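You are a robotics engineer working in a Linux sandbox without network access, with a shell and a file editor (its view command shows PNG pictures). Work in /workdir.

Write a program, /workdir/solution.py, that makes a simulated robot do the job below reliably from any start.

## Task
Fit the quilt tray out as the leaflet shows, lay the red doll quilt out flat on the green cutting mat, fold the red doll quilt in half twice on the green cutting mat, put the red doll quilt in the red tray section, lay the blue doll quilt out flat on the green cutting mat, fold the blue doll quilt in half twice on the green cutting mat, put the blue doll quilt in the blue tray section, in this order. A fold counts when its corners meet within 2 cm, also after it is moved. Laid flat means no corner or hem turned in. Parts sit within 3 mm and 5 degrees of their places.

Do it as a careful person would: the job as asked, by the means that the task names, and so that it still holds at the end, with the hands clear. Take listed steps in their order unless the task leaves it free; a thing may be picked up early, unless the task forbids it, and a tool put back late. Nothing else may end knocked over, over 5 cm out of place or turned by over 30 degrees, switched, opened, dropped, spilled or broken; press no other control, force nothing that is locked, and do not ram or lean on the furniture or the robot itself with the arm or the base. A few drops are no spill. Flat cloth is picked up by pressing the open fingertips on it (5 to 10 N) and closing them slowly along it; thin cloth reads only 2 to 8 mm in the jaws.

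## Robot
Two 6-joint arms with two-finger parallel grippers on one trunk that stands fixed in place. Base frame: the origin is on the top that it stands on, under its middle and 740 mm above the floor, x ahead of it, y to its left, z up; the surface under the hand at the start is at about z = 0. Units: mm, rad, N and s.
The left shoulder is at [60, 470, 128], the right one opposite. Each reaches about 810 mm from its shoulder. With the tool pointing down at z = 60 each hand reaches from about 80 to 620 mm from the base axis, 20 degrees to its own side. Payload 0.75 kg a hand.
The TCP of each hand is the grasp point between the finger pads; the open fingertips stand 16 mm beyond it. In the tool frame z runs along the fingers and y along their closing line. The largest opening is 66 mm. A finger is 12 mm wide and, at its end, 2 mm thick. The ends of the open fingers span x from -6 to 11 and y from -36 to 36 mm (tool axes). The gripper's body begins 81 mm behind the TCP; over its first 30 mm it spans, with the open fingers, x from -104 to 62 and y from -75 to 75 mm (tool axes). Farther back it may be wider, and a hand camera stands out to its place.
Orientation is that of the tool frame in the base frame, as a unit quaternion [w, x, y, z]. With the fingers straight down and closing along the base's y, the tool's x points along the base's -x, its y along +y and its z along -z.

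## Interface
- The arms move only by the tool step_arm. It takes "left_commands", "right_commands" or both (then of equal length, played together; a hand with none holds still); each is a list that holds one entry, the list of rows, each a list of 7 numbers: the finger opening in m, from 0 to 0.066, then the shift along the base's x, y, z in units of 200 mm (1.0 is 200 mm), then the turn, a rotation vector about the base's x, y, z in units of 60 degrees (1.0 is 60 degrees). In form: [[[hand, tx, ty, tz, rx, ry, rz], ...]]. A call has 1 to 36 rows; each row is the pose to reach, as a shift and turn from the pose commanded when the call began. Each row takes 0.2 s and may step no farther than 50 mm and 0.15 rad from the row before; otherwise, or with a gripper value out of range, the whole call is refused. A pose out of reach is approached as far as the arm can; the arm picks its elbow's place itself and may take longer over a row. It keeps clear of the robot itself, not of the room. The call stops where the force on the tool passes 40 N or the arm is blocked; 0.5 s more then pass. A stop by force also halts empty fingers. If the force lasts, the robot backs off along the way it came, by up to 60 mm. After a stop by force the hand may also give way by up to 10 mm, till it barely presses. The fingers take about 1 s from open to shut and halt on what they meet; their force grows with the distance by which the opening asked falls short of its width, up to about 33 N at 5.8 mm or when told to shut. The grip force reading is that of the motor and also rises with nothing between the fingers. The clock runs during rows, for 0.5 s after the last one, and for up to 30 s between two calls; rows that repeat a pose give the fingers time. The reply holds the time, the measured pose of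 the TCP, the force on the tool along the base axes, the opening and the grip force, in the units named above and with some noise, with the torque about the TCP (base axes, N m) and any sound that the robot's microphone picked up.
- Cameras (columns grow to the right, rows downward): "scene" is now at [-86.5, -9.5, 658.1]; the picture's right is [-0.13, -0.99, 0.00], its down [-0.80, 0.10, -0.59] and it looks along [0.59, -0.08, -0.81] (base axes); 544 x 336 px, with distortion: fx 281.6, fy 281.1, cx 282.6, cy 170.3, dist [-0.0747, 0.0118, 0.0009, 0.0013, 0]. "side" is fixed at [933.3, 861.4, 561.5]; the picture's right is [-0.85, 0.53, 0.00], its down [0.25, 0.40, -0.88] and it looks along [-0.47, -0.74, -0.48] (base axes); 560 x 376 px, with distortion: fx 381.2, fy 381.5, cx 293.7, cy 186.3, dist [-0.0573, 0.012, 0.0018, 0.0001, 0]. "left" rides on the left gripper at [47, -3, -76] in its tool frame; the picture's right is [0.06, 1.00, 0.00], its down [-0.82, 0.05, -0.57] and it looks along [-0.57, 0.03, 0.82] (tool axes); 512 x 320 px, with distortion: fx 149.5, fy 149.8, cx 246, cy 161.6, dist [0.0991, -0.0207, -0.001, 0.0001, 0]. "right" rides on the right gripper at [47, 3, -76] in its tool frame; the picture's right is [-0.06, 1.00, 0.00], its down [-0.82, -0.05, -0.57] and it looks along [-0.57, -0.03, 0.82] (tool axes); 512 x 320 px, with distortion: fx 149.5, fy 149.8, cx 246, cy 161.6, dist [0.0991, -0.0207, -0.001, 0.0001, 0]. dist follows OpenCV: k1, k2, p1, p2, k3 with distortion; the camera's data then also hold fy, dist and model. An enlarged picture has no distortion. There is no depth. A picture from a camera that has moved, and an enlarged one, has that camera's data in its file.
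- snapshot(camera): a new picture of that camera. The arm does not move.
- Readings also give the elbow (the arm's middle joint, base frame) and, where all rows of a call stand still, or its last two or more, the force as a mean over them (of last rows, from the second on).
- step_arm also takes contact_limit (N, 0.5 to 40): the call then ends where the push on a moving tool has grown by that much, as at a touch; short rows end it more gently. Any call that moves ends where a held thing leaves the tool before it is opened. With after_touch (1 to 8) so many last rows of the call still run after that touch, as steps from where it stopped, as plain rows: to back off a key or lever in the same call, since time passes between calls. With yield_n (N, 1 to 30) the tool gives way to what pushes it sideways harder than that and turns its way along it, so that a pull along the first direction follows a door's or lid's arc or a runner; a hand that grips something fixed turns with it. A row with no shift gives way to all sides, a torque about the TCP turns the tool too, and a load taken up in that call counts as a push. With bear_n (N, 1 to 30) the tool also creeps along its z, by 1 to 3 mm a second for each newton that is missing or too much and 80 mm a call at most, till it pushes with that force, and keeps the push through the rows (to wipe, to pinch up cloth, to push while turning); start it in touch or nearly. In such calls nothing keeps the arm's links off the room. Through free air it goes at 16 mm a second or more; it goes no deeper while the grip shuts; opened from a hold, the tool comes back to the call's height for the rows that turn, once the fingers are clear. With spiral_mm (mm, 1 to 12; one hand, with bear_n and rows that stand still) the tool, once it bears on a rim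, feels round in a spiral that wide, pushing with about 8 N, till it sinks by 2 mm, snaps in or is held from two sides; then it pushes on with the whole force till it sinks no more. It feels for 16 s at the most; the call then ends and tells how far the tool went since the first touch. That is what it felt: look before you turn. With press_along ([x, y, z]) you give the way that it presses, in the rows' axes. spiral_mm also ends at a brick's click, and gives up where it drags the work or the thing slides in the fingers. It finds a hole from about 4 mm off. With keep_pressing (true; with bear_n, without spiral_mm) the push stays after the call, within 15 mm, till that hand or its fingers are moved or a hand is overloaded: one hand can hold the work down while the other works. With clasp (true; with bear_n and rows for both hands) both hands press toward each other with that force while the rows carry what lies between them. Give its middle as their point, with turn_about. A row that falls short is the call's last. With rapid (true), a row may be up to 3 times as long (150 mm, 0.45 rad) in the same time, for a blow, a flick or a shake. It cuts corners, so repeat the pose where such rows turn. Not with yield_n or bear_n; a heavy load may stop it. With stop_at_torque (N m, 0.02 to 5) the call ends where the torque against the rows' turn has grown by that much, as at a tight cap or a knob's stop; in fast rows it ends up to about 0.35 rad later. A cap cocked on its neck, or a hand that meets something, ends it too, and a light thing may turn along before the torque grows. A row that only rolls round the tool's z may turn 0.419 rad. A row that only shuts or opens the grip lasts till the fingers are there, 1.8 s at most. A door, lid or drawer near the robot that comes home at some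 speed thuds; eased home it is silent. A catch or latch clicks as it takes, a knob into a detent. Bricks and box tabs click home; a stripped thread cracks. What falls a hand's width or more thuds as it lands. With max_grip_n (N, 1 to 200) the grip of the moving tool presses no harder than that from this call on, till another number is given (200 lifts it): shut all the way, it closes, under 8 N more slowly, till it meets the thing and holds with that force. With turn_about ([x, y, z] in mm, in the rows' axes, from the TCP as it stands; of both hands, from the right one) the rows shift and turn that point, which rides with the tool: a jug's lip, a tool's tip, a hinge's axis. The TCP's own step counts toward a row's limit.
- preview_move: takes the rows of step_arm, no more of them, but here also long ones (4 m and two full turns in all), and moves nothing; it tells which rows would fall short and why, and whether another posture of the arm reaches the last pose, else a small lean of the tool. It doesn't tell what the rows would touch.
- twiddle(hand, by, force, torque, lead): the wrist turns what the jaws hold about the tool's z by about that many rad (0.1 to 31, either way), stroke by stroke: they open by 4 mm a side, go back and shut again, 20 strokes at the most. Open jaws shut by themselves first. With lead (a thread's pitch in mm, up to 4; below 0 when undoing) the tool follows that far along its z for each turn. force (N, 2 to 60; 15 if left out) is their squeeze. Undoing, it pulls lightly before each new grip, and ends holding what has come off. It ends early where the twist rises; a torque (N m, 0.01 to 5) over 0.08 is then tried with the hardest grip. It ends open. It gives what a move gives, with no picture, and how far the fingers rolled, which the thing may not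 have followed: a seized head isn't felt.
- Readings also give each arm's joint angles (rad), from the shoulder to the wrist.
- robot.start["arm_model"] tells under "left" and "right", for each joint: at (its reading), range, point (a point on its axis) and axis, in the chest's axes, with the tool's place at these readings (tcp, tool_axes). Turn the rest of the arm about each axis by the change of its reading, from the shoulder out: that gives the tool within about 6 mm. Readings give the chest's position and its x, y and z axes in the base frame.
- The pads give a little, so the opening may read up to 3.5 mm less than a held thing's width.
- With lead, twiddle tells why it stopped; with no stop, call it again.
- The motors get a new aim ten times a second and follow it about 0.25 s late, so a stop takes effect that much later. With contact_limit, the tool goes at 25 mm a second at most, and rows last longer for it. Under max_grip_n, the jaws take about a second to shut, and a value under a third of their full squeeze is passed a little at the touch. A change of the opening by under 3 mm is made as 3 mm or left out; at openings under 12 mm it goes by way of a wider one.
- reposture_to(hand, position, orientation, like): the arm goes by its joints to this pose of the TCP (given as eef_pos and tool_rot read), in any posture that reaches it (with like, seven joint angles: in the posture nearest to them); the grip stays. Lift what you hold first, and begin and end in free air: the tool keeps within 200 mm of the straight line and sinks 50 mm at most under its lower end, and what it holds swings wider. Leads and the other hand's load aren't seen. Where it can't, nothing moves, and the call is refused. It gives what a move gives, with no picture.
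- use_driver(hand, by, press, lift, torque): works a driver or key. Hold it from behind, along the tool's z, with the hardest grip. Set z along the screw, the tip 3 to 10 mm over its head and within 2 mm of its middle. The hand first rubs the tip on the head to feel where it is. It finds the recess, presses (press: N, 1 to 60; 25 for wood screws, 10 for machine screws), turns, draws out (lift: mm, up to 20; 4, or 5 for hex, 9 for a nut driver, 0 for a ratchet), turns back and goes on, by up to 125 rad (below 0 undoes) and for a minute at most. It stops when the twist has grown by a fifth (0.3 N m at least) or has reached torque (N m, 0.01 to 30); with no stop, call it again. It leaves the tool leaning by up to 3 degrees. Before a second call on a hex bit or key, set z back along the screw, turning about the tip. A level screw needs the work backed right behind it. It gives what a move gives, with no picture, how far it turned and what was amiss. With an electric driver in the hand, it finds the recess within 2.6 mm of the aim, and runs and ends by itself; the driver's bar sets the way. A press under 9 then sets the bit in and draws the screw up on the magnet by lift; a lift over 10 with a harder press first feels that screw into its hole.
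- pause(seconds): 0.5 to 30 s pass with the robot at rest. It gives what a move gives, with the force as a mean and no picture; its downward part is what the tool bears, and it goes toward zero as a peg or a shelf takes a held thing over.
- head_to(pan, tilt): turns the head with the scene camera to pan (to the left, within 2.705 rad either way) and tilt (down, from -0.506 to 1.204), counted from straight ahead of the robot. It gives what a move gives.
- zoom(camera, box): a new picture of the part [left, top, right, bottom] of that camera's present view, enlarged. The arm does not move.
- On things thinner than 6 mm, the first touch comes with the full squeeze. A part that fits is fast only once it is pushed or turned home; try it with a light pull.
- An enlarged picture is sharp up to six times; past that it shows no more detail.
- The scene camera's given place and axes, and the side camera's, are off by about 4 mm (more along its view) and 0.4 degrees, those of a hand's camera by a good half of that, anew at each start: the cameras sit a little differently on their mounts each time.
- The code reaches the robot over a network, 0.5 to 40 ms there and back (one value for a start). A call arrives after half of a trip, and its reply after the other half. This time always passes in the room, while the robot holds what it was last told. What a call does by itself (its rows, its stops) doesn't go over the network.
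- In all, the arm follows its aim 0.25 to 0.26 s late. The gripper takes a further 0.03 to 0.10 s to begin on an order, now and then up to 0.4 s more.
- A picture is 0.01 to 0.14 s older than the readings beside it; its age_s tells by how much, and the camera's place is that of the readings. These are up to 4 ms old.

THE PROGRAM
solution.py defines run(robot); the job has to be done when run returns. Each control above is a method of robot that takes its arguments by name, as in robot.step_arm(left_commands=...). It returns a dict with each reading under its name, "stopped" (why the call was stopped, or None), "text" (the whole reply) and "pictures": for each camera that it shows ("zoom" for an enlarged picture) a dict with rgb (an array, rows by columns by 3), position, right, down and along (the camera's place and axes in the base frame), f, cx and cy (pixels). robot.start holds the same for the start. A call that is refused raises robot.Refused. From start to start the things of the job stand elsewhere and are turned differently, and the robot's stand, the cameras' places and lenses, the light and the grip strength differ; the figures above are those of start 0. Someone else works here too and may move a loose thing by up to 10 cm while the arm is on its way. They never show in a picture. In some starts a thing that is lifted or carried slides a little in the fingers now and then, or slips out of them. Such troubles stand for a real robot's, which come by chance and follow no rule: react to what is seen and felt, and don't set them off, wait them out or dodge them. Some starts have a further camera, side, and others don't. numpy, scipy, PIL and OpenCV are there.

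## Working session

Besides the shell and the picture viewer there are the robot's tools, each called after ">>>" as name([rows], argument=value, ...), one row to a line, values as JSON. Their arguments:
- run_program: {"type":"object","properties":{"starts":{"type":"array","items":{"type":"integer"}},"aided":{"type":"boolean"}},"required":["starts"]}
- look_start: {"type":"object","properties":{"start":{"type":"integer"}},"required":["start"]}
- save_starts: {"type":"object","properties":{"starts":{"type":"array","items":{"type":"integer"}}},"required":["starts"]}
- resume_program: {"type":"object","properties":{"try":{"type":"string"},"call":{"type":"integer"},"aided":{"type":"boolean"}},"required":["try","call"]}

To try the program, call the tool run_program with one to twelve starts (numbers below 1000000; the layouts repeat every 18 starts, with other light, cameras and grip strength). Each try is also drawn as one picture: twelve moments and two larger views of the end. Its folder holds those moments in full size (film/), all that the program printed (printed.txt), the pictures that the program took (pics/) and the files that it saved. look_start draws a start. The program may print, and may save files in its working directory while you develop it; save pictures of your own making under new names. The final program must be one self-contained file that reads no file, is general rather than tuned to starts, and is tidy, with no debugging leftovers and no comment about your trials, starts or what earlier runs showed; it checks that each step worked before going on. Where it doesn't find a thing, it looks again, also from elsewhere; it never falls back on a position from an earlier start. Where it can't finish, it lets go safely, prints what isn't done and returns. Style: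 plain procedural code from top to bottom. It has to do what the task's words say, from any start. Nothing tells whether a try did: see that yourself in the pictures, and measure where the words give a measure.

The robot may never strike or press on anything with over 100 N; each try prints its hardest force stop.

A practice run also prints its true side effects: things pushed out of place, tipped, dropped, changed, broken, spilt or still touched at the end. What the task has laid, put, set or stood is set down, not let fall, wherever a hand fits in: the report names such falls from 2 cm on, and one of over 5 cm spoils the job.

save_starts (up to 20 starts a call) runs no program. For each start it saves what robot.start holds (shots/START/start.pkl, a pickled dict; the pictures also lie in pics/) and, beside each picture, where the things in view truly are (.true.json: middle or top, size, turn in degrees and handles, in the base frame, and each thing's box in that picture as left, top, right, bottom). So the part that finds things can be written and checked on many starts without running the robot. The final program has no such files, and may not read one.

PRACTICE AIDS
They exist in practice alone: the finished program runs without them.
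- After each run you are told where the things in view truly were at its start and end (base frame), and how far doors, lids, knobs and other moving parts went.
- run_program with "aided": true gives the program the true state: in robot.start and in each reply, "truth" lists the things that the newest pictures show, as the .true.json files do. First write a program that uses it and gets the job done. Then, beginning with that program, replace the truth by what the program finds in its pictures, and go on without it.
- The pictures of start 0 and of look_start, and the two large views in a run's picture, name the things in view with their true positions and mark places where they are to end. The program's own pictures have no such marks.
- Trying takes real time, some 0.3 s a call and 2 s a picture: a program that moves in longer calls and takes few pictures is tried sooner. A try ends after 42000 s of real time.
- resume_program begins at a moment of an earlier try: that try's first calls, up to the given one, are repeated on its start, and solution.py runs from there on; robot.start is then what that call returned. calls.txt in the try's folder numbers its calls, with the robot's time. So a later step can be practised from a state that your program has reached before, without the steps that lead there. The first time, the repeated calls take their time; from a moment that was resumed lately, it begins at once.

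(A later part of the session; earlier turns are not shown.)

```bash
cd /workdir; cat src/20_camera.py src/30_shapes.py
```

```text
# ---------------------------------------------------------------- cameras

def project(camera, points):
    """The pixels at which points are seen."""
    offset = np.asarray(points, float) - camera["position"]
    depth = np.maximum(offset @ camera["along"], 1.0)
    x, y = offset @ camera["right"] / depth, offset @ camera["down"] / depth
    if "dist" in camera:
        k1, k2, p1, p2 = camera["dist"][:4]
        r = x * x + y * y
        scale = 1 + k1 * np.minimum(r, 3.5) + k2 * np.minimum(r, 3.5) ** 2
        x, y = (x * scale + 2 * p1 * x * y + p2 * (r + 2 * x * x),
                y * scale + 2 * p2 * x * y + p1 * (r + 2 * y * y))
    return np.stack([camera["f"] * x + camera["cx"], camera.get("fy", camera["f"]) * y + camera["cy"]], -1)


def rays(camera, pixels):
    lens = np.array([[camera["f"], 0, camera["cx"]], [0, camera.get("fy", camera["f"]), camera["cy"]], [0, 0, 1]])
    plain = cv2.undistortPointsIter(np.asarray(pixels, float).reshape(-1, 1, 2), lens,
                                    np.array(camera.get("dist", np.zeros(5))), None, None, (3, 30, 1e-6))[:, 0]
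    return plain[:, :1] * camera["right"] + plain[:, 1:] * camera["down"] + camera["along"]


def on_plane(origin, directions, z=0.0):
    """Where rays from a point meet a level plane."""
    return (origin + directions * (z - origin[2]) / np.minimum(directions[:, 2:], -1e-3))[:, :2]


def shifted(camera, twist, pivot):
    """A camera shifted and turned about a pivot."""
    rotation = spin(twist[3:])
    axes = {key: rotation @ camera[key] for key in ("right", "down", "along")}
    return {**camera, **axes, "position": pivot + twist[:3] + rotation @ (camera["position"] - pivot)}


def corrected(name, camera):
    """A camera's data with what is known of its error taken out."""
    camera = {**camera, "mat colour": state["mat colour"].get(name)}
    if name == "scene":
        return shifted(camera, state["scene error"], camera["position"])
    tip, axes = read_tool(name)
    return shifted(camera, error_terms(name, tip, axes) @ state["offsets"][name], tip)


def present_view(name):
    """The corrected data of a camera as it stands now."""
    camera, tip, axes = state["mounts"][name]
    if name != "scene":
        tip_now, axes_now = read_tool(name)
        camera = shifted(camera, np.r_[tip_now - tip, spin_between(axes, axes_now)], tip)
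    return corrected(name, camera)


def snapshot(name):
    camera = call("snapshot", camera=name)["pictures"][name]
    state["mounts"][name] = (camera, *(read_tool(name) if name in HANDS else (None, None)))
    return corrected(name, camera)


def zoom(name, points):
    """An enlarged picture that takes in the points."""
    view = present_view(name)
    size = np.array(view["rgb"].shape[1::-1])
    pixels = project(view, points)
    low = np.clip(pixels.min(0), 0, size - 40)
    high = np.clip(pixels.max(0), low + 40, size)
    reply = call("zoom", camera=name, box=[int(value) for value in (*low, *high)])
    return corrected(name, reply["pictures"]["zoom"])


def from_above(camera, low, high, z=0.0, scale=1.0):
    """A level patch of the room as a map: rows run along x, columns along y."""
    grid = np.stack(np.meshgrid(np.arange(low[0], high[0], scale), np.arange(low[1], high[1], scale),
                                indexing="ij"), -1)
    pixels = project(camera, at_height(grid, z)).astype(np.float32)
    return cv2.remap(np.ascontiguousarray(camera["rgb"]), pixels[..., 0], pixels[..., 1], cv2.INTER_LINEAR)


def hue_mask(rgb, hues, least_saturation, least_value=50, blur=1.0):
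    """The pixels whose hue (in degrees) lies in a range."""
    hsv = cv2.cvtColor(cv2.GaussianBlur(np.ascontiguousarray(rgb), (0, 0), blur), cv2.COLOR_RGB2HSV_FULL)
    inside = (hsv[..., 0] * (360 / 256) - hues[0]) % 360 <= hues[1] - hues[0]
    return inside & (hsv[..., 1] >= least_saturation) & (hsv[..., 2] >= least_value)


def largest(mask):
    labels, count = ndimage.label(mask)
    if not count:
        return mask
    return labels == 1 + np.argmax(np.bincount(labels.ravel())[1:])


# ---------------------------------------------------------------- calibration on the mat's grid

def green(rgb):
    return hue_mask(rgb, (78, 182), 26, blur=1.5)


def tones(rgb):
    """How magenta, how warm and how bright pixels are, on a log scale."""
    return np.log(rgb + 10.0) @ np.array([[1, 1, 0], [-2, 0, 1], [1, -1, 0]])


def note_mat_colour(name, camera):
    state["mat colour"][name] = np.median(tones(camera["rgb"][largest(green(camera["rgb"]))]), 0)


def grid_marks(camera):
    """Pixels on the mat's bright lines, and the lines' normals there."""
    inside = ndimage.binary_erosion(largest(ndimage.binary_closing(green(camera["rgb"]), iterations=2)), iterations=4)
    light = np.log(camera["rgb"][..., :2].mean(2) + 10.0)
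    du, dv, duu, dvv, duv = (ndimage.gaussian_filter(light, 1.3, order=order)
                             for order in ((0, 1), (1, 0), (0, 2), (2, 0), (1, 1)))
    bend = (duu + dvv) / 2 - np.hypot((duu - dvv) / 2, duv)
    angle = 0.5 * np.arctan2(-2 * duv, dvv - duu)
    normal = np.stack([np.cos(angle), np.sin(angle)], -1)
    to_crest = -(du * normal[..., 0] + dv * normal[..., 1]) / np.minimum(bend, -1e-9)
    crest = inside & (abs(to_crest) < 0.55) & (bend < 0)
    if crest.sum() < 500:
        return np.zeros((0, 2)), np.zeros((0, 2))
    crest &= bend < np.percentile(bend[crest], 18)
    return np.argwhere(crest)[:, ::-1] + to_crest[crest, None] * normal[crest], normal[crest]


def on_mat(points):
    """Plane points in the mat's own axes."""
    return turned(points - state["mat"][:2], -state["mat"][2])


def fit_grid(camera, pivot):
    """The camera's error by the mat's grid, and its covariance; None where the grid doesn't fit."""
    pixels, normals = grid_marks(camera)
    if len(pixels) < 150:
        return None
    directions = rays(camera, pixels)

    def landing(directions, twist):
        origin = pivot + twist[:3] + spin(twist[3:]) @ (camera["position"] - pivot)
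        return on_mat(on_plane(origin, directions @ spin(twist[3:]).T))

    still, index = np.zeros(6), np.arange(len(pixels))
    spots = landing(directions, still)
    tangent = landing(rays(camera, pixels + normals[:, ::-1] * [-1, 1]), still) - spots
    axis = (abs(tangent[:, 0]) > abs(tangent[:, 1])).astype(int)
    per_pixel = abs(landing(rays(camera, pixels + normals), still) - spots)[index, axis].clip(0.3)
    prior = np.diag(np.array([8, 8, 8, 0.06, 0.06, 0.06]) ** -2.0)
    best = (0.25, None)
    for tilt in ((0, 0), (0.05, 0), (-0.05, 0), (0, 0.05), (0, -0.05)):
        twist = np.r_[0, 0, 0, tilt, 0]
        for width in (12, 8, 8, 5, 5, 3, 3, 2, 1, 1, 0.6, 0.6):
            across = landing(directions, twist)[index, axis]
            off = (across - np.clip(np.round(across / MAT_GRID), -3, 3) * MAT_GRID) / per_pixel
            slope = np.stack([(landing(directions, twist + nudge)[index, axis] - across) / per_pixel / 1e-4
                              for nudge in np.eye(6) * 1e-4], 1)
            weight = 0.1 / (width * (1 + (off / width) ** 2)) ** 2
            covariance = np.linalg.inv(slope.T @ (slope * weight[:, None]) + prior)
            twist = twist - covariance @ (slope.T @ (weight * off) + prior @ twist)
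            twist[:2] = turned(wrap(turned(twist[:2], -state["mat"][2]), MAT_GRID), state["mat"][2])
        share = np.mean(abs(off) < 0.8) - 5 * np.mean(abs(landing(directions, twist)).max(1) > MAT_HALF + 5)
        if share > best[0] + 0.02:
            best = (share, (twist, covariance))
    return best[1]


def square_around(middle, half, z=0.0):
    return at_height(middle[:2] + half * np.array([[-1, -1], [-1, 1], [1, 1], [1, -1]]), z)


def find_mat():
    """Finds the mat with the scene camera and corrects that camera by the grid."""
    state["scene error"] = np.zeros(6)
    camera = snapshot("scene")
    seen = largest(ndimage.binary_opening(green(camera["rgb"]), iterations=2))
    if seen.sum() < 2000:
        return False
    points = on_plane(camera["position"], rays(camera, np.argwhere(seen)[:, ::-1]))
    middle, size, angle = cv2.minAreaRect(points.astype(np.float32))
    if not 1.5 * MAT_HALF < min(size) <= max(size) < 2.3 * MAT_HALF:
        return False
    state["mat"] = np.r_[middle, wrap(np.radians(angle), np.pi / 2)]
    camera = zoom("scene", square_around(state["mat"], MAT_HALF + 20))
    pixels, _ = grid_marks(camera)
    if len(pixels) < 150:
        return False
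    marks = on_plane(camera["position"], rays(camera, pixels)) - middle
    yaws = state["mat"][2] + np.linspace(-0.08, 0.08, 41)
    phases = np.array([np.exp(2j * np.pi * turned(marks, -yaw) / MAT_GRID).mean(0) for yaw in yaws])
    best = np.argmax(abs(phases).sum(1))
    state["mat"] = np.r_[middle + turned(np.angle(phases[best]) * MAT_GRID / (2 * np.pi), yaws[best]), yaws[best]]
    fit = fit_grid(camera, camera["position"])
    if fit:
        state["scene error"] = fit[0]
        note_mat_colour("scene", camera)
    return fit is not None


def learn_offsets(hand):
    """Improves the hand's error model by one picture of the grid; tells whether that worked."""
    tip, axes = read_tool(hand)
    camera = snapshot(hand)
    fit = fit_grid(camera, true_tool(hand)[0])
    if fit is None:
        return False
    terms, doubt = error_terms(hand, tip, axes), state["doubt"][hand]
    spread = terms @ doubt @ terms.T + fit[1] + np.diag(np.array([0.4] * 3 + [0.002] * 3) ** 2)
    if fit[0] @ np.linalg.solve(spread, fit[0]) > 80:
        return False
    gain = doubt @ terms.T @ np.linalg.inv(spread)
    state["offsets"][hand] = state["offsets"][hand] + gain @ fit[0]
    state["doubt"][hand] = doubt - gain @ terms @ doubt
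    note_mat_colour(hand, camera)
    return True


def finger_offset(pictures, camera, tip, axes):
    """How far the open fingertips lie from where their camera's data put them, in the tool's axes."""
    light = np.sort([picture.max(2) for picture in pictures], 0)[-2]
    light = cv2.GaussianBlur(cv2.resize(light, None, fx=4, fy=4, interpolation=cv2.INTER_CUBIC), (0, 0), 2)
    sights = []
    for side in (-1, 1):
        near = project(camera, tip + axes @ [2, side * WIDE_OPEN / 2, 0]).astype(int) * 4
        u, v = np.meshgrid(np.arange(-70, 71) + near[0], np.arange(-70, 71) + near[1])
        dark = largest(light[v, u] < np.mean(np.percentile(light[v, u], (8, 55))))
        pixels = np.c_[u[dark], v[dark]]
        ends = [pixels[pixels @ way > (pixels @ way).max() - 1.5].mean(0)
                for way in ((-0.55 * side, -0.83), (-side, 0.08))]
        sight = rays(camera, (np.mean(ends, 0) - 1.5) / 4)[0] @ axes
        sights.append(sight / sight[2])
    depth = WIDE_OPEN / (sights[1][1] - sights[0][1])
    offset = (camera["position"] - tip) @ axes + depth * np.mean(sights, 0) - [FINGER_MIDDLE, 0, 0]
    return offset if np.linalg.norm(offset) < 14 else np.zeros(3)


def calibrate():
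    """Ties the scene camera and both hands to the mat."""
    park()
    pan, tilt = state["readings"]["head pan, tilt"]
    for turn in ((0, 0), (0.3, 0), (-0.3, 0), (0, -0.2), (0, 0.2)):
        if any(turn):
            call("head_to", pan=pan + turn[0], tilt=min(tilt + turn[1], 1.2))
        if find_mat():
            break
    else:
        raise Unfinished("the cutting mat was not found")
    stations = ((-60, 120, 150, -0.5, 0), (-150, 130, 120, 0.4, 0), (-120, 40, 110, -0.3, 0.35),
                (20, 110, 110, -1.5, 0), (40, 90, 120, -0.8, 0.3), (-130, 100, 150, -1.3, 0))
    for hand in HANDS:
        good, pictures = 0, []
        for x, y, z, yaw, lean in stations:
            point = at_height(state["mat"][:2] + [x, y * SIDE[hand]], z)
            move({hand: reaching(hand, point, yaw * SIDE[hand], lean)}, rest=1)
            good += learn_offsets(hand)
            pictures.append(state["mounts"][hand][0]["rgb"])
        state["fingers"][hand] = finger_offset(pictures, *state["mounts"][hand])
        park([hand])
        if good < 2:
            raise Unfinished(f"the {hand} hand's camera could not see the mat's grid")


def begin(robot):
    start = robot.start
    state.clear()
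    state.update(robot=robot, readings=dict(start),
                 opening={hand: WIDE_OPEN for hand in HANDS}, slack={hand: np.zeros(6) for hand in HANDS},
                 offsets={hand: np.zeros(18) for hand in HANDS}, doubt={hand: np.eye(18) for hand in HANDS})
    state["mat colour"], state["fingers"] = {}, {hand: np.zeros(3) for hand in HANDS}
    state["mounts"] = {hand: (start["pictures"][hand], *read_tool(hand)) for hand in HANDS}


# ---------------------------------------------------------------- finding the rigid things
# A thing's frame is a 4 x 4 matrix with its origin under its middle and its first axis along it.

def frame_of(place, axes):
    frame = np.eye(4)
    frame[:3, :3], frame[:3, 3] = axes, place
    return frame


def upright(place, yaw):
    return frame_of(place, spin(yaw * UP))


def placed(frame, points):
    return np.asarray(points, float) @ frame[:3, :3].T + frame[:3, 3]


def twisted(frame, twist):
    """A frame shifted and turned in its own axes."""
    return frame @ frame_of(twist[:3], spin(twist[3:]))


def twist_between(before, after):
    step = np.linalg.inv(before) @ after
    return np.r_[step[:3, 3], spin_between(np.eye(3), step[:3, :3])]


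def loop(points):
    return list(zip(points, points[1:] + points[:1]))


def rim(u, v, z):
    return loop([(-u, -v, z), (u, -v, z), (u, v, z), (-u, v, z)])


def prism(profile, depth):
    """The edges of a profile drawn out to both sides by a vector."""
    back, front = ([np.add(point, np.multiply(depth, side)) for point in profile] for side in (-1, 1))
    return loop(back) + loop(front) + list(zip(back, front))


def shape_of(edges, boxes, tops, spacing):
    """A thing's points along its edges, its solid boxes and its level faces (z, box, colour, outlined)."""
    points, directions = [], []
    for start, end in np.array(edges, float):
        count = max(2, int(np.linalg.norm(end - start) / spacing))
        points += [start + (end - start) * (index + 1) / (count + 1) for index in range(count)]
        directions += [unit(end - start)] * count
    boxes = np.array(boxes, float).reshape(-1, 3, 2)
    return {"points": np.array(points), "directions": np.array(directions), "boxes": boxes, "tops": tops,
            "radius": float(np.hypot(*abs(boxes[:, :2]).max((0, 2))))}


def tray_shape():
    edges = rim(203, 106, 50) + rim(195, 98, 50) + rim(195, 98, FLOOR) + [((0, -92, FLOOR), (0, 92, FLOOR))] * 2
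    walls = [(-203, 203, 98, 106, 0, 50), (-203, 203, -106, -98, 0, 50), (195, 203, -106, 106, 0, 50),
             (-203, -195, -106, 106, 0, 50), (-203, 203, -106, 106, 0, FLOOR)]
    tops = [(50, (-203, 203, -106, 106), None, True), (50, (-195, 195, -98, 98), None, True),
            (FLOOR, (-150, 0, -65, 65), "red", False), (FLOOR, (0, 150, -65, 65), "blue", False)]
    return shape_of(edges, walls, tops, 5.0)


def divider_shape():
    teeth = [(-97, -81), (-39, -21), (21, 39), (81, 97)]
    crest = [point for low, high in teeth
             for point in ((low, 0, NOTCH), (low, 0, 56), (high, 0, 56), (high, 0, NOTCH))]
    boxes = [(-97, 97, -6, 6, 0, NOTCH)] + [(low, high, -6, 6, 0, 56) for low, high in teeth]
    tops = [(56, (low, high, -6, 6), "pale", True) for low, high in teeth]
    tops += [(NOTCH, (middle - 14, middle + 14, -6, 6), "pale", False) for middle in (-60, 0, 60)]
    return shape_of(prism([(-97, 0, 0), *crest[1:-1], (97, 0, 0)], (0, 6, 0)), boxes, tops, 2.5)


def block_shape(colour):
    profile = [(0, v, z) for v, z in ((-16, 0), (-7, 0), (-7, GROOVE), (7, GROOVE), (7, 0),
                                      (16, 0), (16, 32), (-16, 32))]
    boxes = [(-20, 20, -16, 16, GROOVE, 32), (-20, 20, 7, 16, 0, 32), (-20, 20, -16, -7, 0, 32)]
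    return shape_of(prism(profile, (20, 0, 0)), boxes, [(32, (-20, 20, -16, 16), colour, True)], 1.5)


def likeness(camera, rgb, colour):
    """How well pixels match a colour, from 0 to 1; the mat serves as the white balance."""
    middle, spread = COLOURS[colour]
    return np.exp(-0.5 * (((tones(rgb) - camera["mat colour"] - middle) / spread) ** 2).sum(-1))


def box_means(image, box, half, reach):
    """An image's mean over a box (in cells from its middle), for all shifts up to a reach."""
    sums, size = cv2.integral(image.astype(np.float32)), 2 * reach + 1
    top, bottom, left, right = np.round(box).astype(int) + half - reach + [0, 1, 0, 1]
    total = sum(sign * sums[row:row + size, column:column + size]
                for sign, row, column in ((1, bottom, right), (-1, top, right), (-1, bottom, left), (1, top, left)))
    return total / ((bottom - top) * (right - left))


def search(camera, shape, middle, reach, yaws, cell=1.5, allowed=None):
    """The score and frame of the best upright match of a thing's level faces round a place."""
    reach = int(reach / cell)
    half = reach + int(shape["radius"] / cell) + 3
    cells = np.stack(np.mgrid[-half:half + 1, -half:half + 1], -1) * cell
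    shifts = cells[half - reach:half + reach + 1, half - reach:half + reach + 1]
    smooth = cv2.GaussianBlur(np.ascontiguousarray(camera["rgb"]), (0, 0), 0.8)
    best = (0.0, None)
    for yaw in yaws:
        frame, patches, outline, colour = upright(middle, yaw), {}, [], []
        for z, box, name, outlined in shape["tops"]:
            if z not in patches:
                pixels = project(camera, placed(frame, at_height(cells, z))).astype(np.float32)
                patch = cv2.remap(smooth, pixels[..., 0], pixels[..., 1], cv2.INTER_LINEAR).astype(np.float32)
                slopes = [np.tanh(np.linalg.norm(slope, axis=-1) / 30) for slope in np.gradient(patch, axis=(0, 1))]
                patches[z] = {None: patch, "slopes": slopes}
            layers = patches[z]
            u0, u1, v0, v1 = np.array(box) / cell
            if outlined:
                outline += [box_means(layers["slopes"][0], (u, u, v0, v1), half, reach) for u in (u0, u1)]
                outline += [box_means(layers["slopes"][1], (u0, u1, v, v), half, reach) for v in (v0, v1)]
            if name:
                if name not in layers:
                    layers[name] = likeness(camera, layers[None], name)
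                colour.append(box_means(layers[name], (u0 + 1, u1 - 1, v0 + 1, v1 - 1), half, reach))
        score = np.sqrt(np.clip(outline, 0, 1)).mean(0) ** 2 * np.mean(colour, 0)
        places = placed(frame, at_height(shifts, 0.0))
        if allowed:
            score = score * allowed(places)
        index = np.unravel_index(np.argmax(score), score.shape)
        if score[index] > best[0]:
            best = (float(score[index]), upright(places[index], yaw))
    return best


def hidden(eye, points, shape, frame):
    """Which points a thing hides from an eye."""
    inverse = np.linalg.inv(frame)
    start = placed(inverse, points)
    way = placed(inverse, eye) - start
    limits = (shape["boxes"] + [0.3, -0.3] - start[:, None, :, None]) / (way[:, None, :, None] + 1e-9)
    enter, leave = limits.min(3).max(2), limits.max(3).min(2)
    return ((enter < leave) & (leave > 0) & (enter < 1)).any(1)


def edge_images(camera):
    """A picture's colour slopes, and where it doesn't show the dark robot."""
    if "slopes" not in camera:
        smooth = cv2.GaussianBlur(camera["rgb"].astype(np.float32), (0, 0), 1.0)
        camera["slopes"] = np.gradient(smooth, axis=(0, 1))[::-1]
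        bright, chroma = smooth.max(2), np.ptp(smooth, axis=2)
        robot = ndimage.binary_opening((bright < 100) & (chroma < 28), iterations=2)
        camera["clear"] = ndimage.binary_erosion(~robot, iterations=5).astype(np.float32)
    return camera["slopes"], camera["clear"]


def sample(image, pixels):
    pixels = pixels.astype(np.float32)
    return cv2.remap(image, pixels[..., 0], pixels[..., 1], cv2.INTER_LINEAR)


def edge_offsets(camera, shape, frame, others, reach):
    """For a thing's visible edge points: the distance to the edge in the picture, its
    strength, how that distance changes with the frame, and the size of a pixel there."""
    (slope_u, slope_v), clear = edge_images(camera)
    points = placed(frame, shape["points"])
    pixels = project(camera, points)
    depth = (points - camera["position"]) @ camera["along"]
    seen = (depth > 20) & (sample(clear, pixels[None])[0] > 0.9)
    for thing in ((shape, frame), *others):
        seen &= ~hidden(camera["position"], points, *thing)
    if seen.sum() < 5:
        return np.zeros(0), np.zeros(0), np.zeros((0, 6)), np.zeros(0)
    own, pixels, size = shape["points"][seen], pixels[seen], depth[seen] / camera["f"]
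    tangent = project(camera, placed(frame, own + shape["directions"][seen])) - pixels
    normal = tangent[:, ::-1] * [-1, 1] / np.linalg.norm(tangent, axis=1, keepdims=True).clip(1e-6)
    steps = np.linspace(-1, 1, 31) * np.clip(reach / size, 2.5, 30)[:, None]
    probes = pixels[:, None] + steps[..., None] * normal[:, None]
    across = sample(slope_u, probes) * normal[:, None, :1] + sample(slope_v, probes) * normal[:, None, 1:]
    strength = np.linalg.norm(across, axis=2) * (sample(clear, probes) > 0.9)
    peak = (strength[:, 1:-1] >= strength[:, :-2]) & (strength[:, 1:-1] >= strength[:, 2:])
    choice = np.argmax(peak * np.sqrt(strength[:, 1:-1]) * np.exp(-np.linspace(-1, 1, 29) ** 2), 1)
    index = np.arange(len(own))
    change = np.stack([((project(camera, placed(twisted(frame, nudge), own)) - pixels) * normal).sum(1) / 1e-4
                       for nudge in np.eye(6) * 1e-4], 1)
    return steps[index, choice + 1], strength[index, choice + 1] * peak[index, choice], change, size


def fit_edges(cameras, shape, frame, doubt, others=(), reach=4.0):
    """Refines a thing's frame by its edges; also gives the share of them that were found.

    doubt tells how far the frame may be off along and about its own axes.
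    """
    first, prior = frame, np.diag(np.asarray(doubt, float) ** -2)
    for part in (1, 1, 0.7, 0.5, 0.35, 0.25, 0.25):
        found = [edge_offsets(camera, shape, frame, others, reach * part) for camera in cameras]
        off, strength, change, size = (np.concatenate(column) for column in zip(*found))
        if len(off) < 15:
            return first, 0.0
        width = np.maximum(0.4 * reach * part / size, 0.8)
        trust = strength ** 2 / (strength ** 2 + 10.0 ** 2)
        weight = 0.3 * trust / (width ** 2 + off ** 2) / (1 + (off / width) ** 2)
        normal_matrix = change.T @ (change * weight[:, None]) + prior
        frame = twisted(frame, np.linalg.solve(
            normal_matrix, change.T @ (weight * off) - prior @ twist_between(first, frame)))
    return frame, float(np.mean(trust * (abs(off) < np.maximum(1.2, 0.4 / size))))


def extent(shape, frame, margin=0.0):
    """The corners of a box round a thing."""
    low, high = shape["boxes"][:, :, 0].min(0) - margin, shape["boxes"][:, :, 1].max(0) + margin
    return placed(frame, [(u, v, z) for u in (low[0], high[0]) for v in (low[1], high[1])
                          for z in (low[2] + margin, high[2])])
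```

```bash
cd /workdir; cat src/40_fit.py
```

```text
# ---------------------------------------------------------------- fitting out the tray

TRAY = tray_shape()
# width: between the fingers; tips: the fingertips' height on the part; entry: the way down into its seat;
# rim: how high over its seat it rests if it misses.
DIVIDER = {"name": "divider", "shape": divider_shape(), "width": 12, "tips": 20, "entry": 52, "rim": 44,
           "yaw step": 0.04}
CEDAR = {"name": "cedar block", "shape": block_shape("cedar"), "width": 32, "tips": 9, "entry": 28, "rim": 12,
         "yaw step": 0.13}
LAVENDER = {**CEDAR, "name": "lavender block", "shape": block_shape("lavender")}
FITTER = "right"
CARRY_HEIGHT = 84.0
GOOD_FIT = 0.5


def yaw_of(frame):
    return bearing(frame[:, 0])


def tool_frame(hand):
    return frame_of(*true_tool(hand))


def facing_out(frame):
    """Of a part's two like ways round, the one that suits the wrist."""
    ahead = heading(outward(FITTER, frame[:3, 3]) + 0.3) @ frame[:2, 0] > 0
    return frame if ahead else twisted(frame, np.r_[0, 0, 0, np.pi * UP])


def seat_of(notch):
    """Where the divider (notch None) or the block on a notch (its offset along the divider) belongs."""
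    if notch is None:
        return twisted(state["tray"], np.r_[FLOOR * UP, np.pi / 2 * UP])
    return twisted(state["divider"], np.r_[notch, 0, NOTCH - GROOVE, 0, 0, 0])


def fixed_things():
    return [(shape, state[name]) for name, shape in (("tray", TRAY), ("divider", DIVIDER["shape"])) if name in state]


def note_tray(frame):
    """Records where the tray is; a divider that is in it goes along."""
    if "divider" in state:
        state["divider"] = frame @ np.linalg.inv(state["tray"]) @ state["divider"]
    state["tray"] = frame


def tray_in_scene(near, reach):
    """A scene picture of the tray and the tray's frame in it, or None."""
    camera = zoom("scene", extent(TRAY, near, 25))
    frame, share = fit_edges([camera], TRAY, near, [5, 5, 1, 0.003, 0.003, 0.03])
    if share < 0.65:
        wide = snapshot("scene")
        _, frame = search(wide, TRAY, near[:3, 3], reach, yaw_of(near) + np.linspace(-0.6, 0.6, 25), cell=5)
        camera = zoom("scene", extent(TRAY, frame, 25))
        _, frame = search(camera, TRAY, frame[:3, 3], 24, yaw_of(frame) + np.linspace(-0.06, 0.06, 7), cell=2)
        frame, share = fit_edges([camera], TRAY, frame, [5, 5, 1, 0.003, 0.003, 0.03])
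    return (camera, frame) if share > GOOD_FIT else None


def find_tray():
    near = state.get("tray", upright(at_height(state["mat"], 0), 0))
    for reach in (150 if "tray" in state else 480, 600):
        found = tray_in_scene(near, reach)
        if found:
            note_tray(found[1])
            return
        park()
    raise Unfinished("the tray was not found")


def best_part(camera, part, middle, reach, yaws):
    """The nearest sound match of a part that isn't fitted yet, or None."""
    top = part["shape"]["boxes"][:, 2].max()
    tops = [placed(seat_of(notch), top * UP) for notch in state["fitted"] if notch is not None]
    taken = [on_plane(camera["position"], np.array([point - camera["position"]]), middle[2] + top)[0] for point in tops]

    def allowed(places):
        free = np.ones(places.shape[:2], bool)
        for place in taken:
            free &= np.linalg.norm(places[..., :2] - place[:2], axis=-1) > 25
        return free

    for _ in range(2):
        score, frame = search(camera, part["shape"], middle, reach, yaws, allowed=allowed)
        if score < 0.1:
            break
        frame, share = fit_edges([camera], part["shape"], frame, [3, 3, 4, 0.01, 0.01, 0.08], fixed_things(), 3.0)
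        if share > GOOD_FIT:
            return facing_out(frame)
        taken.append(frame[:3, 3])
    return None


def find_part(part):
    """Looks for a part between the mat and the tray, then all over, then with the hand's camera."""
    between = at_height((state["mat"][:2] + state["tray"][:2, 3]) / 2, HOLDER_TOP)
    yaws = np.arange(0, np.pi, part["yaw step"])
    for reach in (200, 330):
        frame = best_part(zoom("scene", square_around(between, reach)), part, between, reach, yaws)
        if frame is not None:
            return frame
        park()
    for shift in ((-110, 0, 0), (90, 0, 0), (-110, -170, 0), (90, -170, 0)):
        spot = between + shift
        move({FITTER: reaching(FITTER, spot + (-40, 0, 150), 0.0)}, rest=1)
        frame = best_part(snapshot(FITTER), part, spot, 140, yaws)
        if frame is not None:
            return frame
    raise Unfinished(f"the {part['name']} was not found")


def grasp_pose(part, frame):
    tip = frame[:3, 3] + part["tips"] * UP
    yaw = outward(FITTER, tip) + wrap(yaw_of(frame) - outward(FITTER, tip))
    return reaching(FITTER, tip, yaw, level=True, reach=585)


def holds(part):
    return part["width"] - 4.5 < gap(FITTER) < part["width"] + 2.5


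def travel(goal, height):
    """Takes the fitting hand to a pose by way of a safe height."""
    now = where(FITTER)
    return move({FITTER: [raised(now, max(height - now[2], 0)), raised(goal, max(height - goal[2], 0)), goal]}, rest=1)


def take(part, frame):
    """Picks a part up; gives its frame in the tool's, or None where that failed."""
    shape, state["opening"][FITTER] = part["shape"], part["width"] + 18
    over = shape["boxes"][:, 2].max() - part["tips"] + 14
    travel(raised(grasp_pose(part, frame), over), CARRY_HEIGHT + 15)
    frame, share = fit_edges([zoom(FITTER, extent(shape, frame, 25))], shape, frame,
                             [4, 4, 1.5, 0.01, 0.01, 0.08], fixed_things(), 5.0)
    if share < 0.35:
        return None
    goal = grasp_pose(part, frame)
    settle({FITTER: raised(goal, over - 6)}, within=1.2, tries=2)
    if move({FITTER: goal}, step=6, rest=1):
        return None
    grip([FITTER], 0.0, rows=2)
    if not holds(part):
        grip([FITTER], part["width"] + 18)
        return None
    held = np.linalg.inv(tool_frame(FITTER)) @ frame
    pitch = np.arctan2(held[2, 0], -held[0, 0])
    return frame_of(held[:3, 3] * [1, 0, 1], spin([0, pitch, 0]) @ FINGERS_DOWN)


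def carrying(held, frame):
    """The hand's pose that puts the held part at a frame."""
    tool = frame @ np.linalg.inv(held)
    return pose_of(FITTER, tool[:3, 3], tool[:3, :3])


def watch_tray(others):
    """Pictures of the tray by the hand's camera and the scene camera, brought to agree on it; or None."""
    found = tray_in_scene(state["tray"], 150)
    if found is None:
        return None
    scene, in_scene = found
    if np.linalg.norm(in_scene[:3, 3] - state["tray"][:3, 3]) > 4:
        note_tray(in_scene)
    close = snapshot(FITTER)
    frame, share = fit_edges([close], TRAY, state["tray"], [2, 2, 1.5, 0.004, 0.004, 0.006], others, 3.0)
    if share > GOOD_FIT:
        note_tray(frame)
    scene = zoom("scene", extent(DIVIDER["shape"], seat_of(None), 30) + [[0, 0, 0], [0, 0, 40]] * 4)
    step = state["tray"] @ np.linalg.inv(in_scene)
    return [close, shifted(scene, twist_between(np.eye(4), step), np.zeros(3))]


def refit_divider(cameras, others):
    frame, share = fit_edges(cameras, DIVIDER["shape"], state["divider"], [1.5, 1.5, 1, 0.02, 0.005, 0.01],
                             [(TRAY, state["tray"]), *others], 2.5)
    if share > 0.35:
        state["divider"] = frame


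def part_in_hand(part, held, cameras):
    """Measures how a part sits in the fingers; None where it isn't seen there."""
    tool, best = tool_frame(FITTER), (0.35, None)
    guesses = [np.zeros(6)] + [np.r_[u, 0, z, 0, pitch, 0] for pitch in (0, -0.1, 0.1, -0.22, 0.22)
                               for z in (0, -5, -10) for u in (0, -6, 6)][1:]
    for guess in guesses:
        frame, share = fit_edges(cameras, part["shape"], twisted(tool @ held, guess),
                                 [4, 1.2, 4, 0.01, 0.08, 0.01], fixed_things())
        if share > best[0]:
            best = (share, np.linalg.inv(tool) @ frame)
        if share > 0.55:
            break
    return best[1]


def line_up(part, notch, held):
    """Brings the held part exactly over its seat; gives its frame in the tool's, or None if it is lost."""
    for round_number in range(5):
        goal = raised(carrying(held, seat_of(notch)), part["entry"])
        if round_number == 0 or miss(FITTER, goal) > 15:
            aside = np.r_[-40 * state["tray"][:3, 0] * (notch is None), 0, 0, 0]
            travel(raised(goal + aside, 6), CARRY_HEIGHT + part["tips"])
        if not holds(part):
            return None
        in_hand = [(part["shape"], tool_frame(FITTER) @ held)]
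        cameras = watch_tray(in_hand + fixed_things()[1:])
        if cameras is None:
            continue
        cameras[0] = zoom(FITTER, square_around(where(FITTER), 45, where(FITTER)[2]))
        measured = part_in_hand(part, held, cameras)
        held = held if measured is None else measured
        if notch is not None:
            refit_divider(cameras, [(part["shape"], tool_frame(FITTER) @ held)])
        goal = raised(carrying(held, seat_of(notch)), part["entry"])
        if round_number and miss(FITTER, goal) < 0.8:
            break
        if miss(FITTER, goal) < 50:
            settle({FITTER: goal}, within=0.5)
    return held if holds(part) else None


def push_home(part, notch, held):
    """Lowers the held part into its seat, a little to one side if it meets a rim; tells whether it got there."""
    seat = seat_of(notch)
    aside = np.r_[seat[:3, 1 if notch is None else 0], 0, 0, 0]
    for shift in (0, 1.7, -1.7, 3.4, -3.4):
        goal = carrying(held, seat) + shift * aside
        if shift:
            settle({FITTER: raised(goal, where(FITTER)[2] - goal[2] + 6)}, within=0.5)
        for _ in range(3):
            move({FITTER: raised(goal, -2)}, step=2.5, contact_limit=6)
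            height = where(FITTER)[2] - goal[2]
            if height < 3 or abs(height - part["rim"]) < 3 or not holds(part):
                break
        if not holds(part):
            return False
        if height < 3:
            hold_still([FITTER], rows=3, bear_n=12)
            return True
    return False


def set_down(part, held):
    """Stands the held part on the mat, where it can be taken afresh; gives its frame."""
    frame = upright(at_height(state["mat"][:2] + [-40, -95], 0), yaw_of(tool_frame(FITTER) @ held))
    goal = carrying(held, frame)
    travel(raised(goal, 18), CARRY_HEIGHT + part["tips"])
    move({FITTER: raised(goal, -2)}, step=3, contact_limit=6)
    let_go_of(part)
    return frame


def let_go_of(part):
    grip([FITTER], part["width"] + 22)
    now = where(FITTER)
    move({FITTER: raised(now, max(CARRY_HEIGHT + 20 - now[2], 0))}, step=15, rest=1)


def part_at_seat(part, notch):
    """The frame of a part that is at or near its seat, or None; and whether it sits right."""
    cameras = watch_tray(fixed_things()[1:])
    if cameras is None:
        return None, False
    cameras[0] = zoom(FITTER, extent(part["shape"], seat_of(notch), 25))
    if notch is not None:
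        refit_divider(cameras, [(part["shape"], seat_of(notch))])
    seat = seat_of(notch)
    fits = [fit_edges(cameras, part["shape"], twisted(seat, np.r_[along, 0, lift, 0, pitch, 0]),
                      [3, 3, 3, 0.05, 0.05, 0.05], fixed_things(), 3.0)
            for along, lift, pitch in ((0, 0, 0), (0, 5, 0), (0, 10, 0), (4, 6, -0.28), (-4, 6, 0.28))]
    frame, share = max(fits, key=lambda fit: fit[1])
    if share < 0.4:
        return None, False
    off = twist_between(seat, frame)
    return frame, np.linalg.norm(off[:3]) < 2.7 and np.linalg.norm(off[3:]) < 0.075


def fit_part(part, notch):
    frame = None
    for _ in range(7):
        held = take(part, find_part(part) if frame is None else frame)
        frame = None
        if held is None:
            park()
            continue
        held = line_up(part, notch, held)
        if held is not None and not push_home(part, notch, held) and holds(part):
            frame = set_down(part, held)
            continue
        let_go_of(part)
        frame, sits = part_at_seat(part, notch)
        if sits:
            state.setdefault("divider", frame)
            state["fitted"].append(notch)
            return
    raise Unfinished(f"the {part['name']} could not be fitted")


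def fit_out_tray():
    state["fitted"] = []
    find_tray()
    for part, notch in ((DIVIDER, None), (CEDAR, 60.0), (CEDAR, -60.0), (LAVENDER, 0.0)):
        fit_part(part, notch)
    park()
```

```bash
cd /workdir; cat src/50_see_cloth.py src/60_flatten.py
```

```text
# ---------------------------------------------------------------- seeing the quilts

CELL = 1.5
SHORT_SIDE, LONG_SIDE, LAYER = 275.0, 298.0, 7.0


def table_limits():
    return state["mat"][:2] + [-290, -340], state["mat"][:2] + [420, 580]


def table_cells():
    low, high = table_limits()
    return np.stack(np.meshgrid(np.arange(low[0], high[0], CELL), np.arange(low[1], high[1], CELL), indexing="ij"), -1)


def filled(points):
    """The table's cells inside the hull of plane points."""
    mask = np.zeros(table_cells().shape[:2], np.uint8)
    corners = np.round((points - table_limits()[0]) / CELL).astype(np.int32)[:, ::-1]
    return cv2.fillConvexPoly(mask, cv2.convexHull(np.ascontiguousarray(corners)), 1) > 0


def fabrics(camera):
    """The table's tones, where they may be fabric of any kind, and where surely red or blue fabric."""
    smooth = cv2.GaussianBlur(from_above(camera, *table_limits(), 0.0, CELL).astype(np.float32), (0, 0), 0.8)
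    tone = tones(smooth) - camera["mat colour"]
    magenta, warm, bright = np.moveaxis(tone, -1, 0)
    red = (magenta > 0.65) & (warm > 0.55)
    blue = (magenta > 0.3) & (warm < -0.05) & (bright > -1.3)
    cream = (magenta > 0.15) & (warm - 0.6 * bright < 0.3) & (bright > -0.5)
    covered = (magenta > 0.27) & (bright > -0.9) & (abs(on_mat(table_cells())).max(-1) < MAT_HALF - 5)
    return tone, red | blue | cream | covered, {"red": red, "blue": blue}


def quilt_mask(camera, colour):
    """The table's cells behind a quilt; whatever looks as it did in the backdrop is left out."""
    tone, fabric, dyed = fabrics(camera)
    if "fixtures" in state:
        fabric &= ~(state["fixtures"] & (abs(tone - state["backdrop"]).max(-1) < 0.2))
    tray = extent(TRAY, state["tray"], 4)
    fabric &= ~filled(on_plane(camera["position"], tray - camera["position"]))
    fabric = ndimage.binary_opening(ndimage.binary_closing(fabric, iterations=2), iterations=3) & fabric
    dyed = {name: ndimage.binary_opening(mask & fabric, iterations=2) for name, mask in dyed.items()}
    away = {name: ndimage.distance_transform_edt(~mask) * CELL if mask.any() else np.inf for name, mask in dyed.items()}
    own = fabric & (away[colour] <= np.minimum(np.minimum(away["red"], away["blue"]), 70))
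    labels, count = ndimage.label(ndimage.binary_fill_holes(ndimage.binary_closing(own, iterations=3)))
    votes = np.bincount(labels[dyed[colour]], minlength=count + 1)
    votes[0] = votes[labels[-8]] = 0
    return (labels == np.argmax(votes)) & (votes.max() * CELL ** 2 > 1500)


def table_view():
    return zoom("scene", at_height(np.array(np.meshgrid(*np.transpose(table_limits()))).T.reshape(-1, 2), 0.0))


def note_backdrop():
    """Records what on the table looks like fabric, but is no quilt."""
    camera = table_view()
    state["backdrop"], fabric, _ = fabrics(camera)
    quilts = ndimage.binary_dilation(quilt_mask(camera, "red") | quilt_mask(camera, "blue"), iterations=3)
    state["fixtures"] = ndimage.binary_dilation(fabric & ~quilts, iterations=3) & ~quilts


def outline_of(camera, mask, thickness):
    """The outline of a slab that hides those cells: anticlockwise, in steps of 2 mm."""
    shrink = 1 - thickness / camera["position"][2]
    foot = (camera["position"][:2] - table_limits()[0]) / CELL * (1 - shrink)
    top = cv2.warpAffine(mask.astype(np.float32), np.c_[np.eye(2) * shrink, foot[::-1]], mask.shape[::-1]) > 0.5
    contours, _ = cv2.findContours((mask & top).astype(np.uint8), cv2.RETR_EXTERNAL, cv2.CHAIN_APPROX_NONE)
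    points = max(contours, key=len)[:, 0, ::-1] * CELL + table_limits()[0]
    points = ndimage.gaussian_filter1d(points, 1.0, axis=0, mode="wrap")
    points = points if cv2.contourArea(points.astype(np.float32), oriented=True) > 0 else points[::-1]
    way = np.r_[0, np.cumsum(np.linalg.norm(np.diff(points, axis=0), axis=1))]
    return np.stack([np.interp(np.arange(0, way[-1], 2.0), way, column) for column in points.T], 1)


def quilt_outline(colour, thickness=LAYER):
    """Looks for a quilt on the mat, then all over the table; gives its outline, or None."""
    park()
    view = square_around(state["mat"] + [-10, 25, 0], MAT_HALF + 45)
    camera = zoom("scene", view)
    mask = quilt_mask(camera, colour)
    if not mask.any() or (ndimage.binary_dilation(mask, iterations=3) & ~filled(view[:, :2])).any():
        camera = table_view()
        mask = quilt_mask(camera, colour)
    state["last seen"] = colour, mask, fabrics(camera)[2][colour]
    return outline_of(camera, mask, thickness) if mask.any() else None


def quilt_has_moved():
    """Whether the quilt that was last looked at shows somewhere else now; the hands may hide some of it."""
    colour, mask, dyed = state["last seen"]
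    camera = zoom("scene", square_around(table_cells()[mask].mean(0), 230))
    known = ndimage.binary_dilation(mask | dyed | state["fixtures"], iterations=5)
    new = ndimage.binary_opening(quilt_mask(camera, colour) & fabrics(camera)[2][colour] & ~known, iterations=2)
    return new.sum() * CELL ** 2 > 400


def line_through(points):
    """A point on the straight line that fits points, and its direction, which is theirs."""
    fit = cv2.fitLine(points.astype(np.float32), cv2.DIST_HUBER, 1.0, 0.01, 0.01)[:, 0].astype(float)
    return fit[2:], fit[:2] * np.sign(fit[:2] @ (points[-1] - points[0]))


def crossing(first, second):
    return first[0] + first[1] * np.linalg.lstsq(np.c_[first[1], -second[1]], second[0] - first[0], rcond=None)[0][0]


def four_corners(outline):
    """The corners of the four-sided figure that fits an outline, anticlockwise from the near right one."""
    middle, _, angle = cv2.minAreaRect(outline.astype(np.float32))
    own = turned(outline - middle, -wrap(np.radians(angle), np.pi / 2))
    ends = [np.argmax(own @ way) for way in ((-1, -1), (1, -1), (1, 1), (-1, 1))]
    sides = [np.roll(outline, -start, 0)[:max((end - start) % len(outline), 12)] for start, end in loop(ends)]
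    lines = [line_through(side[len(side) // 12:-(len(side) // 12)]) for side in sides]
    return np.array([crossing(lines[index - 1], lines[index]) for index in range(4)])


def side_lengths(corners):
    return np.linalg.norm(np.roll(corners, -1, 0) - corners, axis=1)


def roughness(outline, corners):
    """How far an outline and a figure's sides part at the most."""
    sides = np.vstack([np.linspace(start, end, 150) for start, end in loop(list(corners))])
    apart = np.linalg.norm(outline[:, None] - sides, axis=2)
    return max(apart.min(0).max(), apart.min(1).max())

# ---------------------------------------------------------------- holding cloth

BITE, INSET = 26.0, 20.0
GRIPPER_BODY = np.array([(x, y, z) for x in (-104, 62) for y in (-75, 75) for z in (-97, -140)], float)


def biting(pose, inward, opening, rise):
    """The pose whose inner fingertip is at a pose's place, and higher than the outer one by a rise."""
    lean = np.arcsin(rise / max(opening, 11 + 1.3 * rise))
    return pose + np.r_[-inward * opening / 2 * np.cos(lean), opening / 2 * np.sin(lean), 0, inward * lean]


def pinch(grasps, opening, rise=0.0, press=5.0):
    """Presses the open fingertips on cloth and closes them; gives the hands that hold some.

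    A grasp is the pose of the shut fingers and the way into the cloth. The finger on that
    side stays in its place; with no such way, both fingers move.
    """
    starts = {hand: biting(*grasp, opening, rise) for hand, grasp in grasps.items()}
    state["opening"].update({hand: opening for hand in grasps})
    move({hand: [raised(where(hand), max(0, 100 - where(hand)[2])), raised(start, 100), raised(start, 35)]
          for hand, start in starts.items()})
    if quilt_has_moved():
        return []
    move({hand: raised(start, 9) for hand, start in starts.items()}, step=12, rest=1)
    for hand in grasps:
        hold_still([hand], rows=7, bear_n=press, press_along=[0, 0, -1])
    openings, commands = np.r_[np.linspace(opening, 0, int(opening / 6) + 1), 0], {}
    for hand, grasp in grasps.items():
        rows = rows_along(hand, [biting(*grasp, width, rise) + where(hand) - starts[hand] for width in openings])
        commands[hand + "_commands"] = [[[width / 1000, *row[1:]] for width, row in zip(openings[1:], rows)]]
        state["opening"][hand] = 0.0
    if call("step_arm", **commands)["stopped"]:
        hold_still(grasps)
    return holding(grasps)


def holding(hands):
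    return [hand for hand in hands if gap(hand) > THINNEST]


def let_go(hands, opening=24.0):
    """Opens the fingers a little and draws them out backward."""
    grip(hands, opening, rows=2)
    move({hand: where(hand) - np.r_[60 * tool_axes(where(hand))[:, 2], 0, 0, 0] for hand in hands}, step=15)


def beside(hand, tip, other):
    """A grasp pose that closes about square to the line to the other hand and keeps clear of it; or None."""
    line = bearing(other - tip)
    line = outward(hand, tip) + wrap(line - outward(hand, tip))
    choices = [(lean, twist) for lean in np.arange(0, 0.8, 0.04) for twist in np.arange(-0.75, 0.8, 0.15)]
    for lean, twist in sorted(choices, key=lambda choice: choice[0] + 2 * abs(choice[1])):
        pose = np.r_[tip, 0, line + twist, heading(line + twist) * lean]
        bulk = ((GRIPPER_BODY @ tool_axes(pose).T)[:, :2] @ heading(line)).max()
        if wrist_distance(hand, pose) < WRIST_REACH and bulk < np.linalg.norm(other - tip) / 2 - 12:
            return pose
    return None


def hem_grasps(left, right, inward):
    """The two hands' grasps at the ends of a hem, or None where they can't get there."""
    along = unit(left - right)
    tips = {"left": left - INSET * along + BITE * inward, "right": right + INSET * along + BITE * inward}
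    grasps = {}
    for hand, other in zip(HANDS, HANDS[::-1]):
        pose = beside(hand, tips[hand], tips[other])
        if pose is None:
            return None
        closing = heading(pose[3] + np.pi / 2)
        grasps[hand] = pose, closing * np.sign(closing @ inward)
    return grasps


def facing(left, right, height, tilt=0.0):
    """The poses of hands that hold a hem between two points; tilt leans them away from the robot."""
    line, poses = bearing(left - right), {}
    inward = np.clip((245 - np.linalg.norm(left - right)) / 230, 0, 0.75)
    for hand, tip, yaw in (("left", left, line - np.pi), ("right", right, line)):
        poses[hand] = np.r_[tip, height, yaw, heading(yaw) * inward + tilt * heading(line - np.pi / 2)]
    return poses


def carry(stations, **options):
    return move({hand: [poses[hand] for poses in stations] for hand in HANDS}, **options)


def span():
    return np.linalg.norm(where("left")[:3] - where("right")[:3])


# ---------------------------------------------------------------- laying a quilt out flat

def stretch():
    """Takes the hands apart until the hem between them is straight."""
    widest = LONG_SIDE - 2 * INSET
    while span() < widest - 6:
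        before, along = span(), np.r_[unit(where("left")[:3] - where("right")[:3]), 0, 0, 0]
        stride = min(10, (widest - before) / 2)
        stopped = move({hand: where(hand) + SIDE[hand] * stride * along for hand in HANDS}, step=5)
        if stopped or span() - before < 0.9 * stride:
            move({hand: where(hand) - SIDE[hand] * 6 * along for hand in HANDS}, step=5)
            return


def lay_by_hem(grasps):
    """Hangs a quilt from both hands and draws it out on the mat toward the robot."""
    held = pinch(grasps, BITE + 12)
    move({hand: raised(where(hand), 70) for hand in HANDS}, step=20)
    held = holding(held)
    if len(held) < 2:
        let_go([hand for hand in HANDS if hand not in held], WIDE_OPEN)
        if held:
            park([hand for hand in HANDS if hand not in held])
            draw_out(held[0])
        return
    mat_x, middle = state["mat"][0], state["mat"][1] + 28

    def station(x, z, tilt=0.4):
        return facing(np.array([x, middle + width / 2]), np.array([x, middle - width / 2]), z, tilt)

    width = min(span(), LONG_SIDE - 2 * INSET)
    carry([station(mat_x + 50, 250, 0.2), station(mat_x + 110, 330)])
    stretch()
    width = min(span(), LONG_SIDE - 2 * INSET)
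    far = mat_x + 165
    if width > SHORT_SIDE - 2 * INSET - 14:
        depth = SHORT_SIDE if width > (SHORT_SIDE + LONG_SIDE) / 2 - 2 * INSET else LONG_SIDE
        drop, near = depth - BITE - 2, mat_x - 162 + BITE
        carry([station(far, drop + 25)], rest=3)
        way = [(far, drop + 18), (far - 40, drop - 8), (far - 110, drop - 30)]
    else:
        drop, near = SHORT_SIDE - BITE, mat_x - MAT_HALF
        carry([station(far, 350)], rest=3)
        way = [(far - 55, drop), (far - 130, drop - 30)]
    way += [(far + share * (near - far), z) for share, z in ((0.63, 0.72 * drop), (0.85, 0.4 * drop), (0.96, 30), (1, 12))]
    carry([station(x, z) for x, z in way], step=25, rest=1)
    state["let go at"] = np.array([near, middle])
    let_go(HANDS)


def draw_out(hand):
    """Hangs a quilt from one hand and draws it out slantwise, so that a corner trails."""
    far, near = ((110, -45), (-190, 240)) if hand == "left" else ((110, 70), (-190, -60))
    far, near = state["mat"][:2] + far, state["mat"][:2] + near
    yaw = where(hand)[3] + outward(hand, far) - outward(hand, where(hand))
    lifted = reaching(hand, at_height(where(hand), 240), where(hand)[3])
    move({hand: [lifted, reaching(hand, at_height(far, 395), yaw, 0.5, reach=FULL_REACH)]}, rest=3)
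    way = ((0.1, 350), (0.3, 290), (0.6, 200), (0.85, 100), (0.96, 35), (1, 14))
    move({hand: [reaching(hand, at_height(far + share * (near - far), z), yaw, 0.45, reach=FULL_REACH)
                 for share, z in way]}, step=28, rest=1)
    state["let go at"] = near
    let_go([hand], 40.0)


def outline_tips(outline):
    """The outline's sharp outer corners: their indices, and for every point how square it turns there."""
    before, after = outline - np.roll(outline, 14, 0), np.roll(outline, -14, 0) - outline
    turn = wrap(np.arctan2(*after.T[::-1]) - np.arctan2(*before.T[::-1]))
    tips = np.flatnonzero((turn > 0.7) & (turn == ndimage.maximum_filter1d(turn, 25, mode="wrap")))
    return tips, np.exp(-((turn - 1.5) / 0.5) ** 2)


def hem_end(outline, tips, start, way):
    """Where the outline, followed from a tip, meets the next tip or stops being about straight."""
    order = (start + way * np.arange(min(len(outline) // 2, 175))) % len(outline)
    points, end = outline[order], start
    for count in range(15, len(order)):
        normal = turned(unit(points[count] - points[2]), np.pi / 2)
        if abs((points[2:count] - points[2]) @ normal).max() < 4 + 0.09 * count:
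            end = order[count]
            if end in tips:
                break
    return end


def freshness(colour, point):
    """Low near the places where the quilt was last held or where a grasp has come to nothing."""
    tried = sum(np.exp(-(np.linalg.norm(point - place) / 40) ** 2) for place in state["tried"][colour])
    return np.linalg.norm(point - state.get("let go at", point)) / 300 - 0.6 * tried


def best_hem(colour, outline):
    """The grasps for the likeliest hem that runs from a true corner, roughly across the robot; or None."""
    tips, square = outline_tips(outline)
    best = (-np.inf, None)
    for tip in tips[square[tips] > 0.3]:
        for way in (1, -1):
            end = hem_end(outline, tips, tip, way)
            chord = (outline[end] - outline[tip]) * way
            length = np.linalg.norm(chord)
            if not 150 < length < LONG_SIDE + 20 or abs(chord[1]) < 0.55 * length:
                continue
            left, right = sorted((outline[tip], outline[end]), key=lambda point: -point[1])
            grasps = hem_grasps(left, right, turned(unit(chord), np.pi / 2))
            score = length / 200 + 0.5 * (square[tip] + square[end]) + 2 * freshness(colour, (left + right) / 2)
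            if grasps and score > best[0]:
                best = (score, grasps)
    return best[1]


def lay_by_corner(colour, outline):
    """Picks a quilt up by its likeliest corner and draws it out."""
    tips, square = outline_tips(outline)
    choices = []
    for index in [*tips, *range(0, len(outline), 25)]:
        around = outline[(index + np.array([-14, 14])) % len(outline)]
        point = outline[index] + 28 * turned(unit(around[1] - around[0]), np.pi / 2)
        for hand in HANDS:
            pose = reaching(hand, at_height(point, 0), outward(hand, point))
            score = square[index] + freshness(colour, point) - np.hypot(*pose[4:]) + 0.3 * SIDE[hand] - point[0] / 600
            choices.append((score, hand, pose))
    _, hand, pose = max(choices, key=lambda choice: choice[0])
    state["tried"][colour].append(pose[:2])
    if pinch({hand: (pose, np.zeros(2))}, 48.0, press=6.0):
        move({hand: raised(where(hand), 70)}, step=20)
    if holding([hand]):
        draw_out(hand)
    else:
        let_go([hand], WIDE_OPEN)


def flat_corners(outline):
    """The corners of a quilt that lies flat, or None."""
    corners = four_corners(outline)
    sides = np.sort(side_lengths(corners).reshape(2, 2).min(0))
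    flat = sides[0] > SHORT_SIDE - 7 and sides[1] > LONG_SIDE - 8 and roughness(outline, corners) < 9
    return corners if flat else None


def well_placed(corners):
    """Whether a flat quilt lies all on the mat, about square to it and near enough to be folded."""
    own = on_mat(corners)
    return abs(own).max() < MAT_HALF - 2 and own[:, 0].mean() < 5 and abs(own[1, 0] - own[2, 0]) < 45


def lay_flat(colour):
    """Lays a quilt out flat and square on the mat; gives its corners."""
    for _ in range(14):
        outline = quilt_outline(colour)
        if outline is None:
            raise Unfinished(f"the {colour} quilt was not found")
        corners = flat_corners(outline)
        if corners is not None and well_placed(corners):
            return corners
        grasps = best_hem(colour, outline)
        if grasps:
            lay_by_hem(grasps)
        else:
            lay_by_corner(colour, outline)
    raise Unfinished(f"the {colour} quilt could not be laid flat")
```

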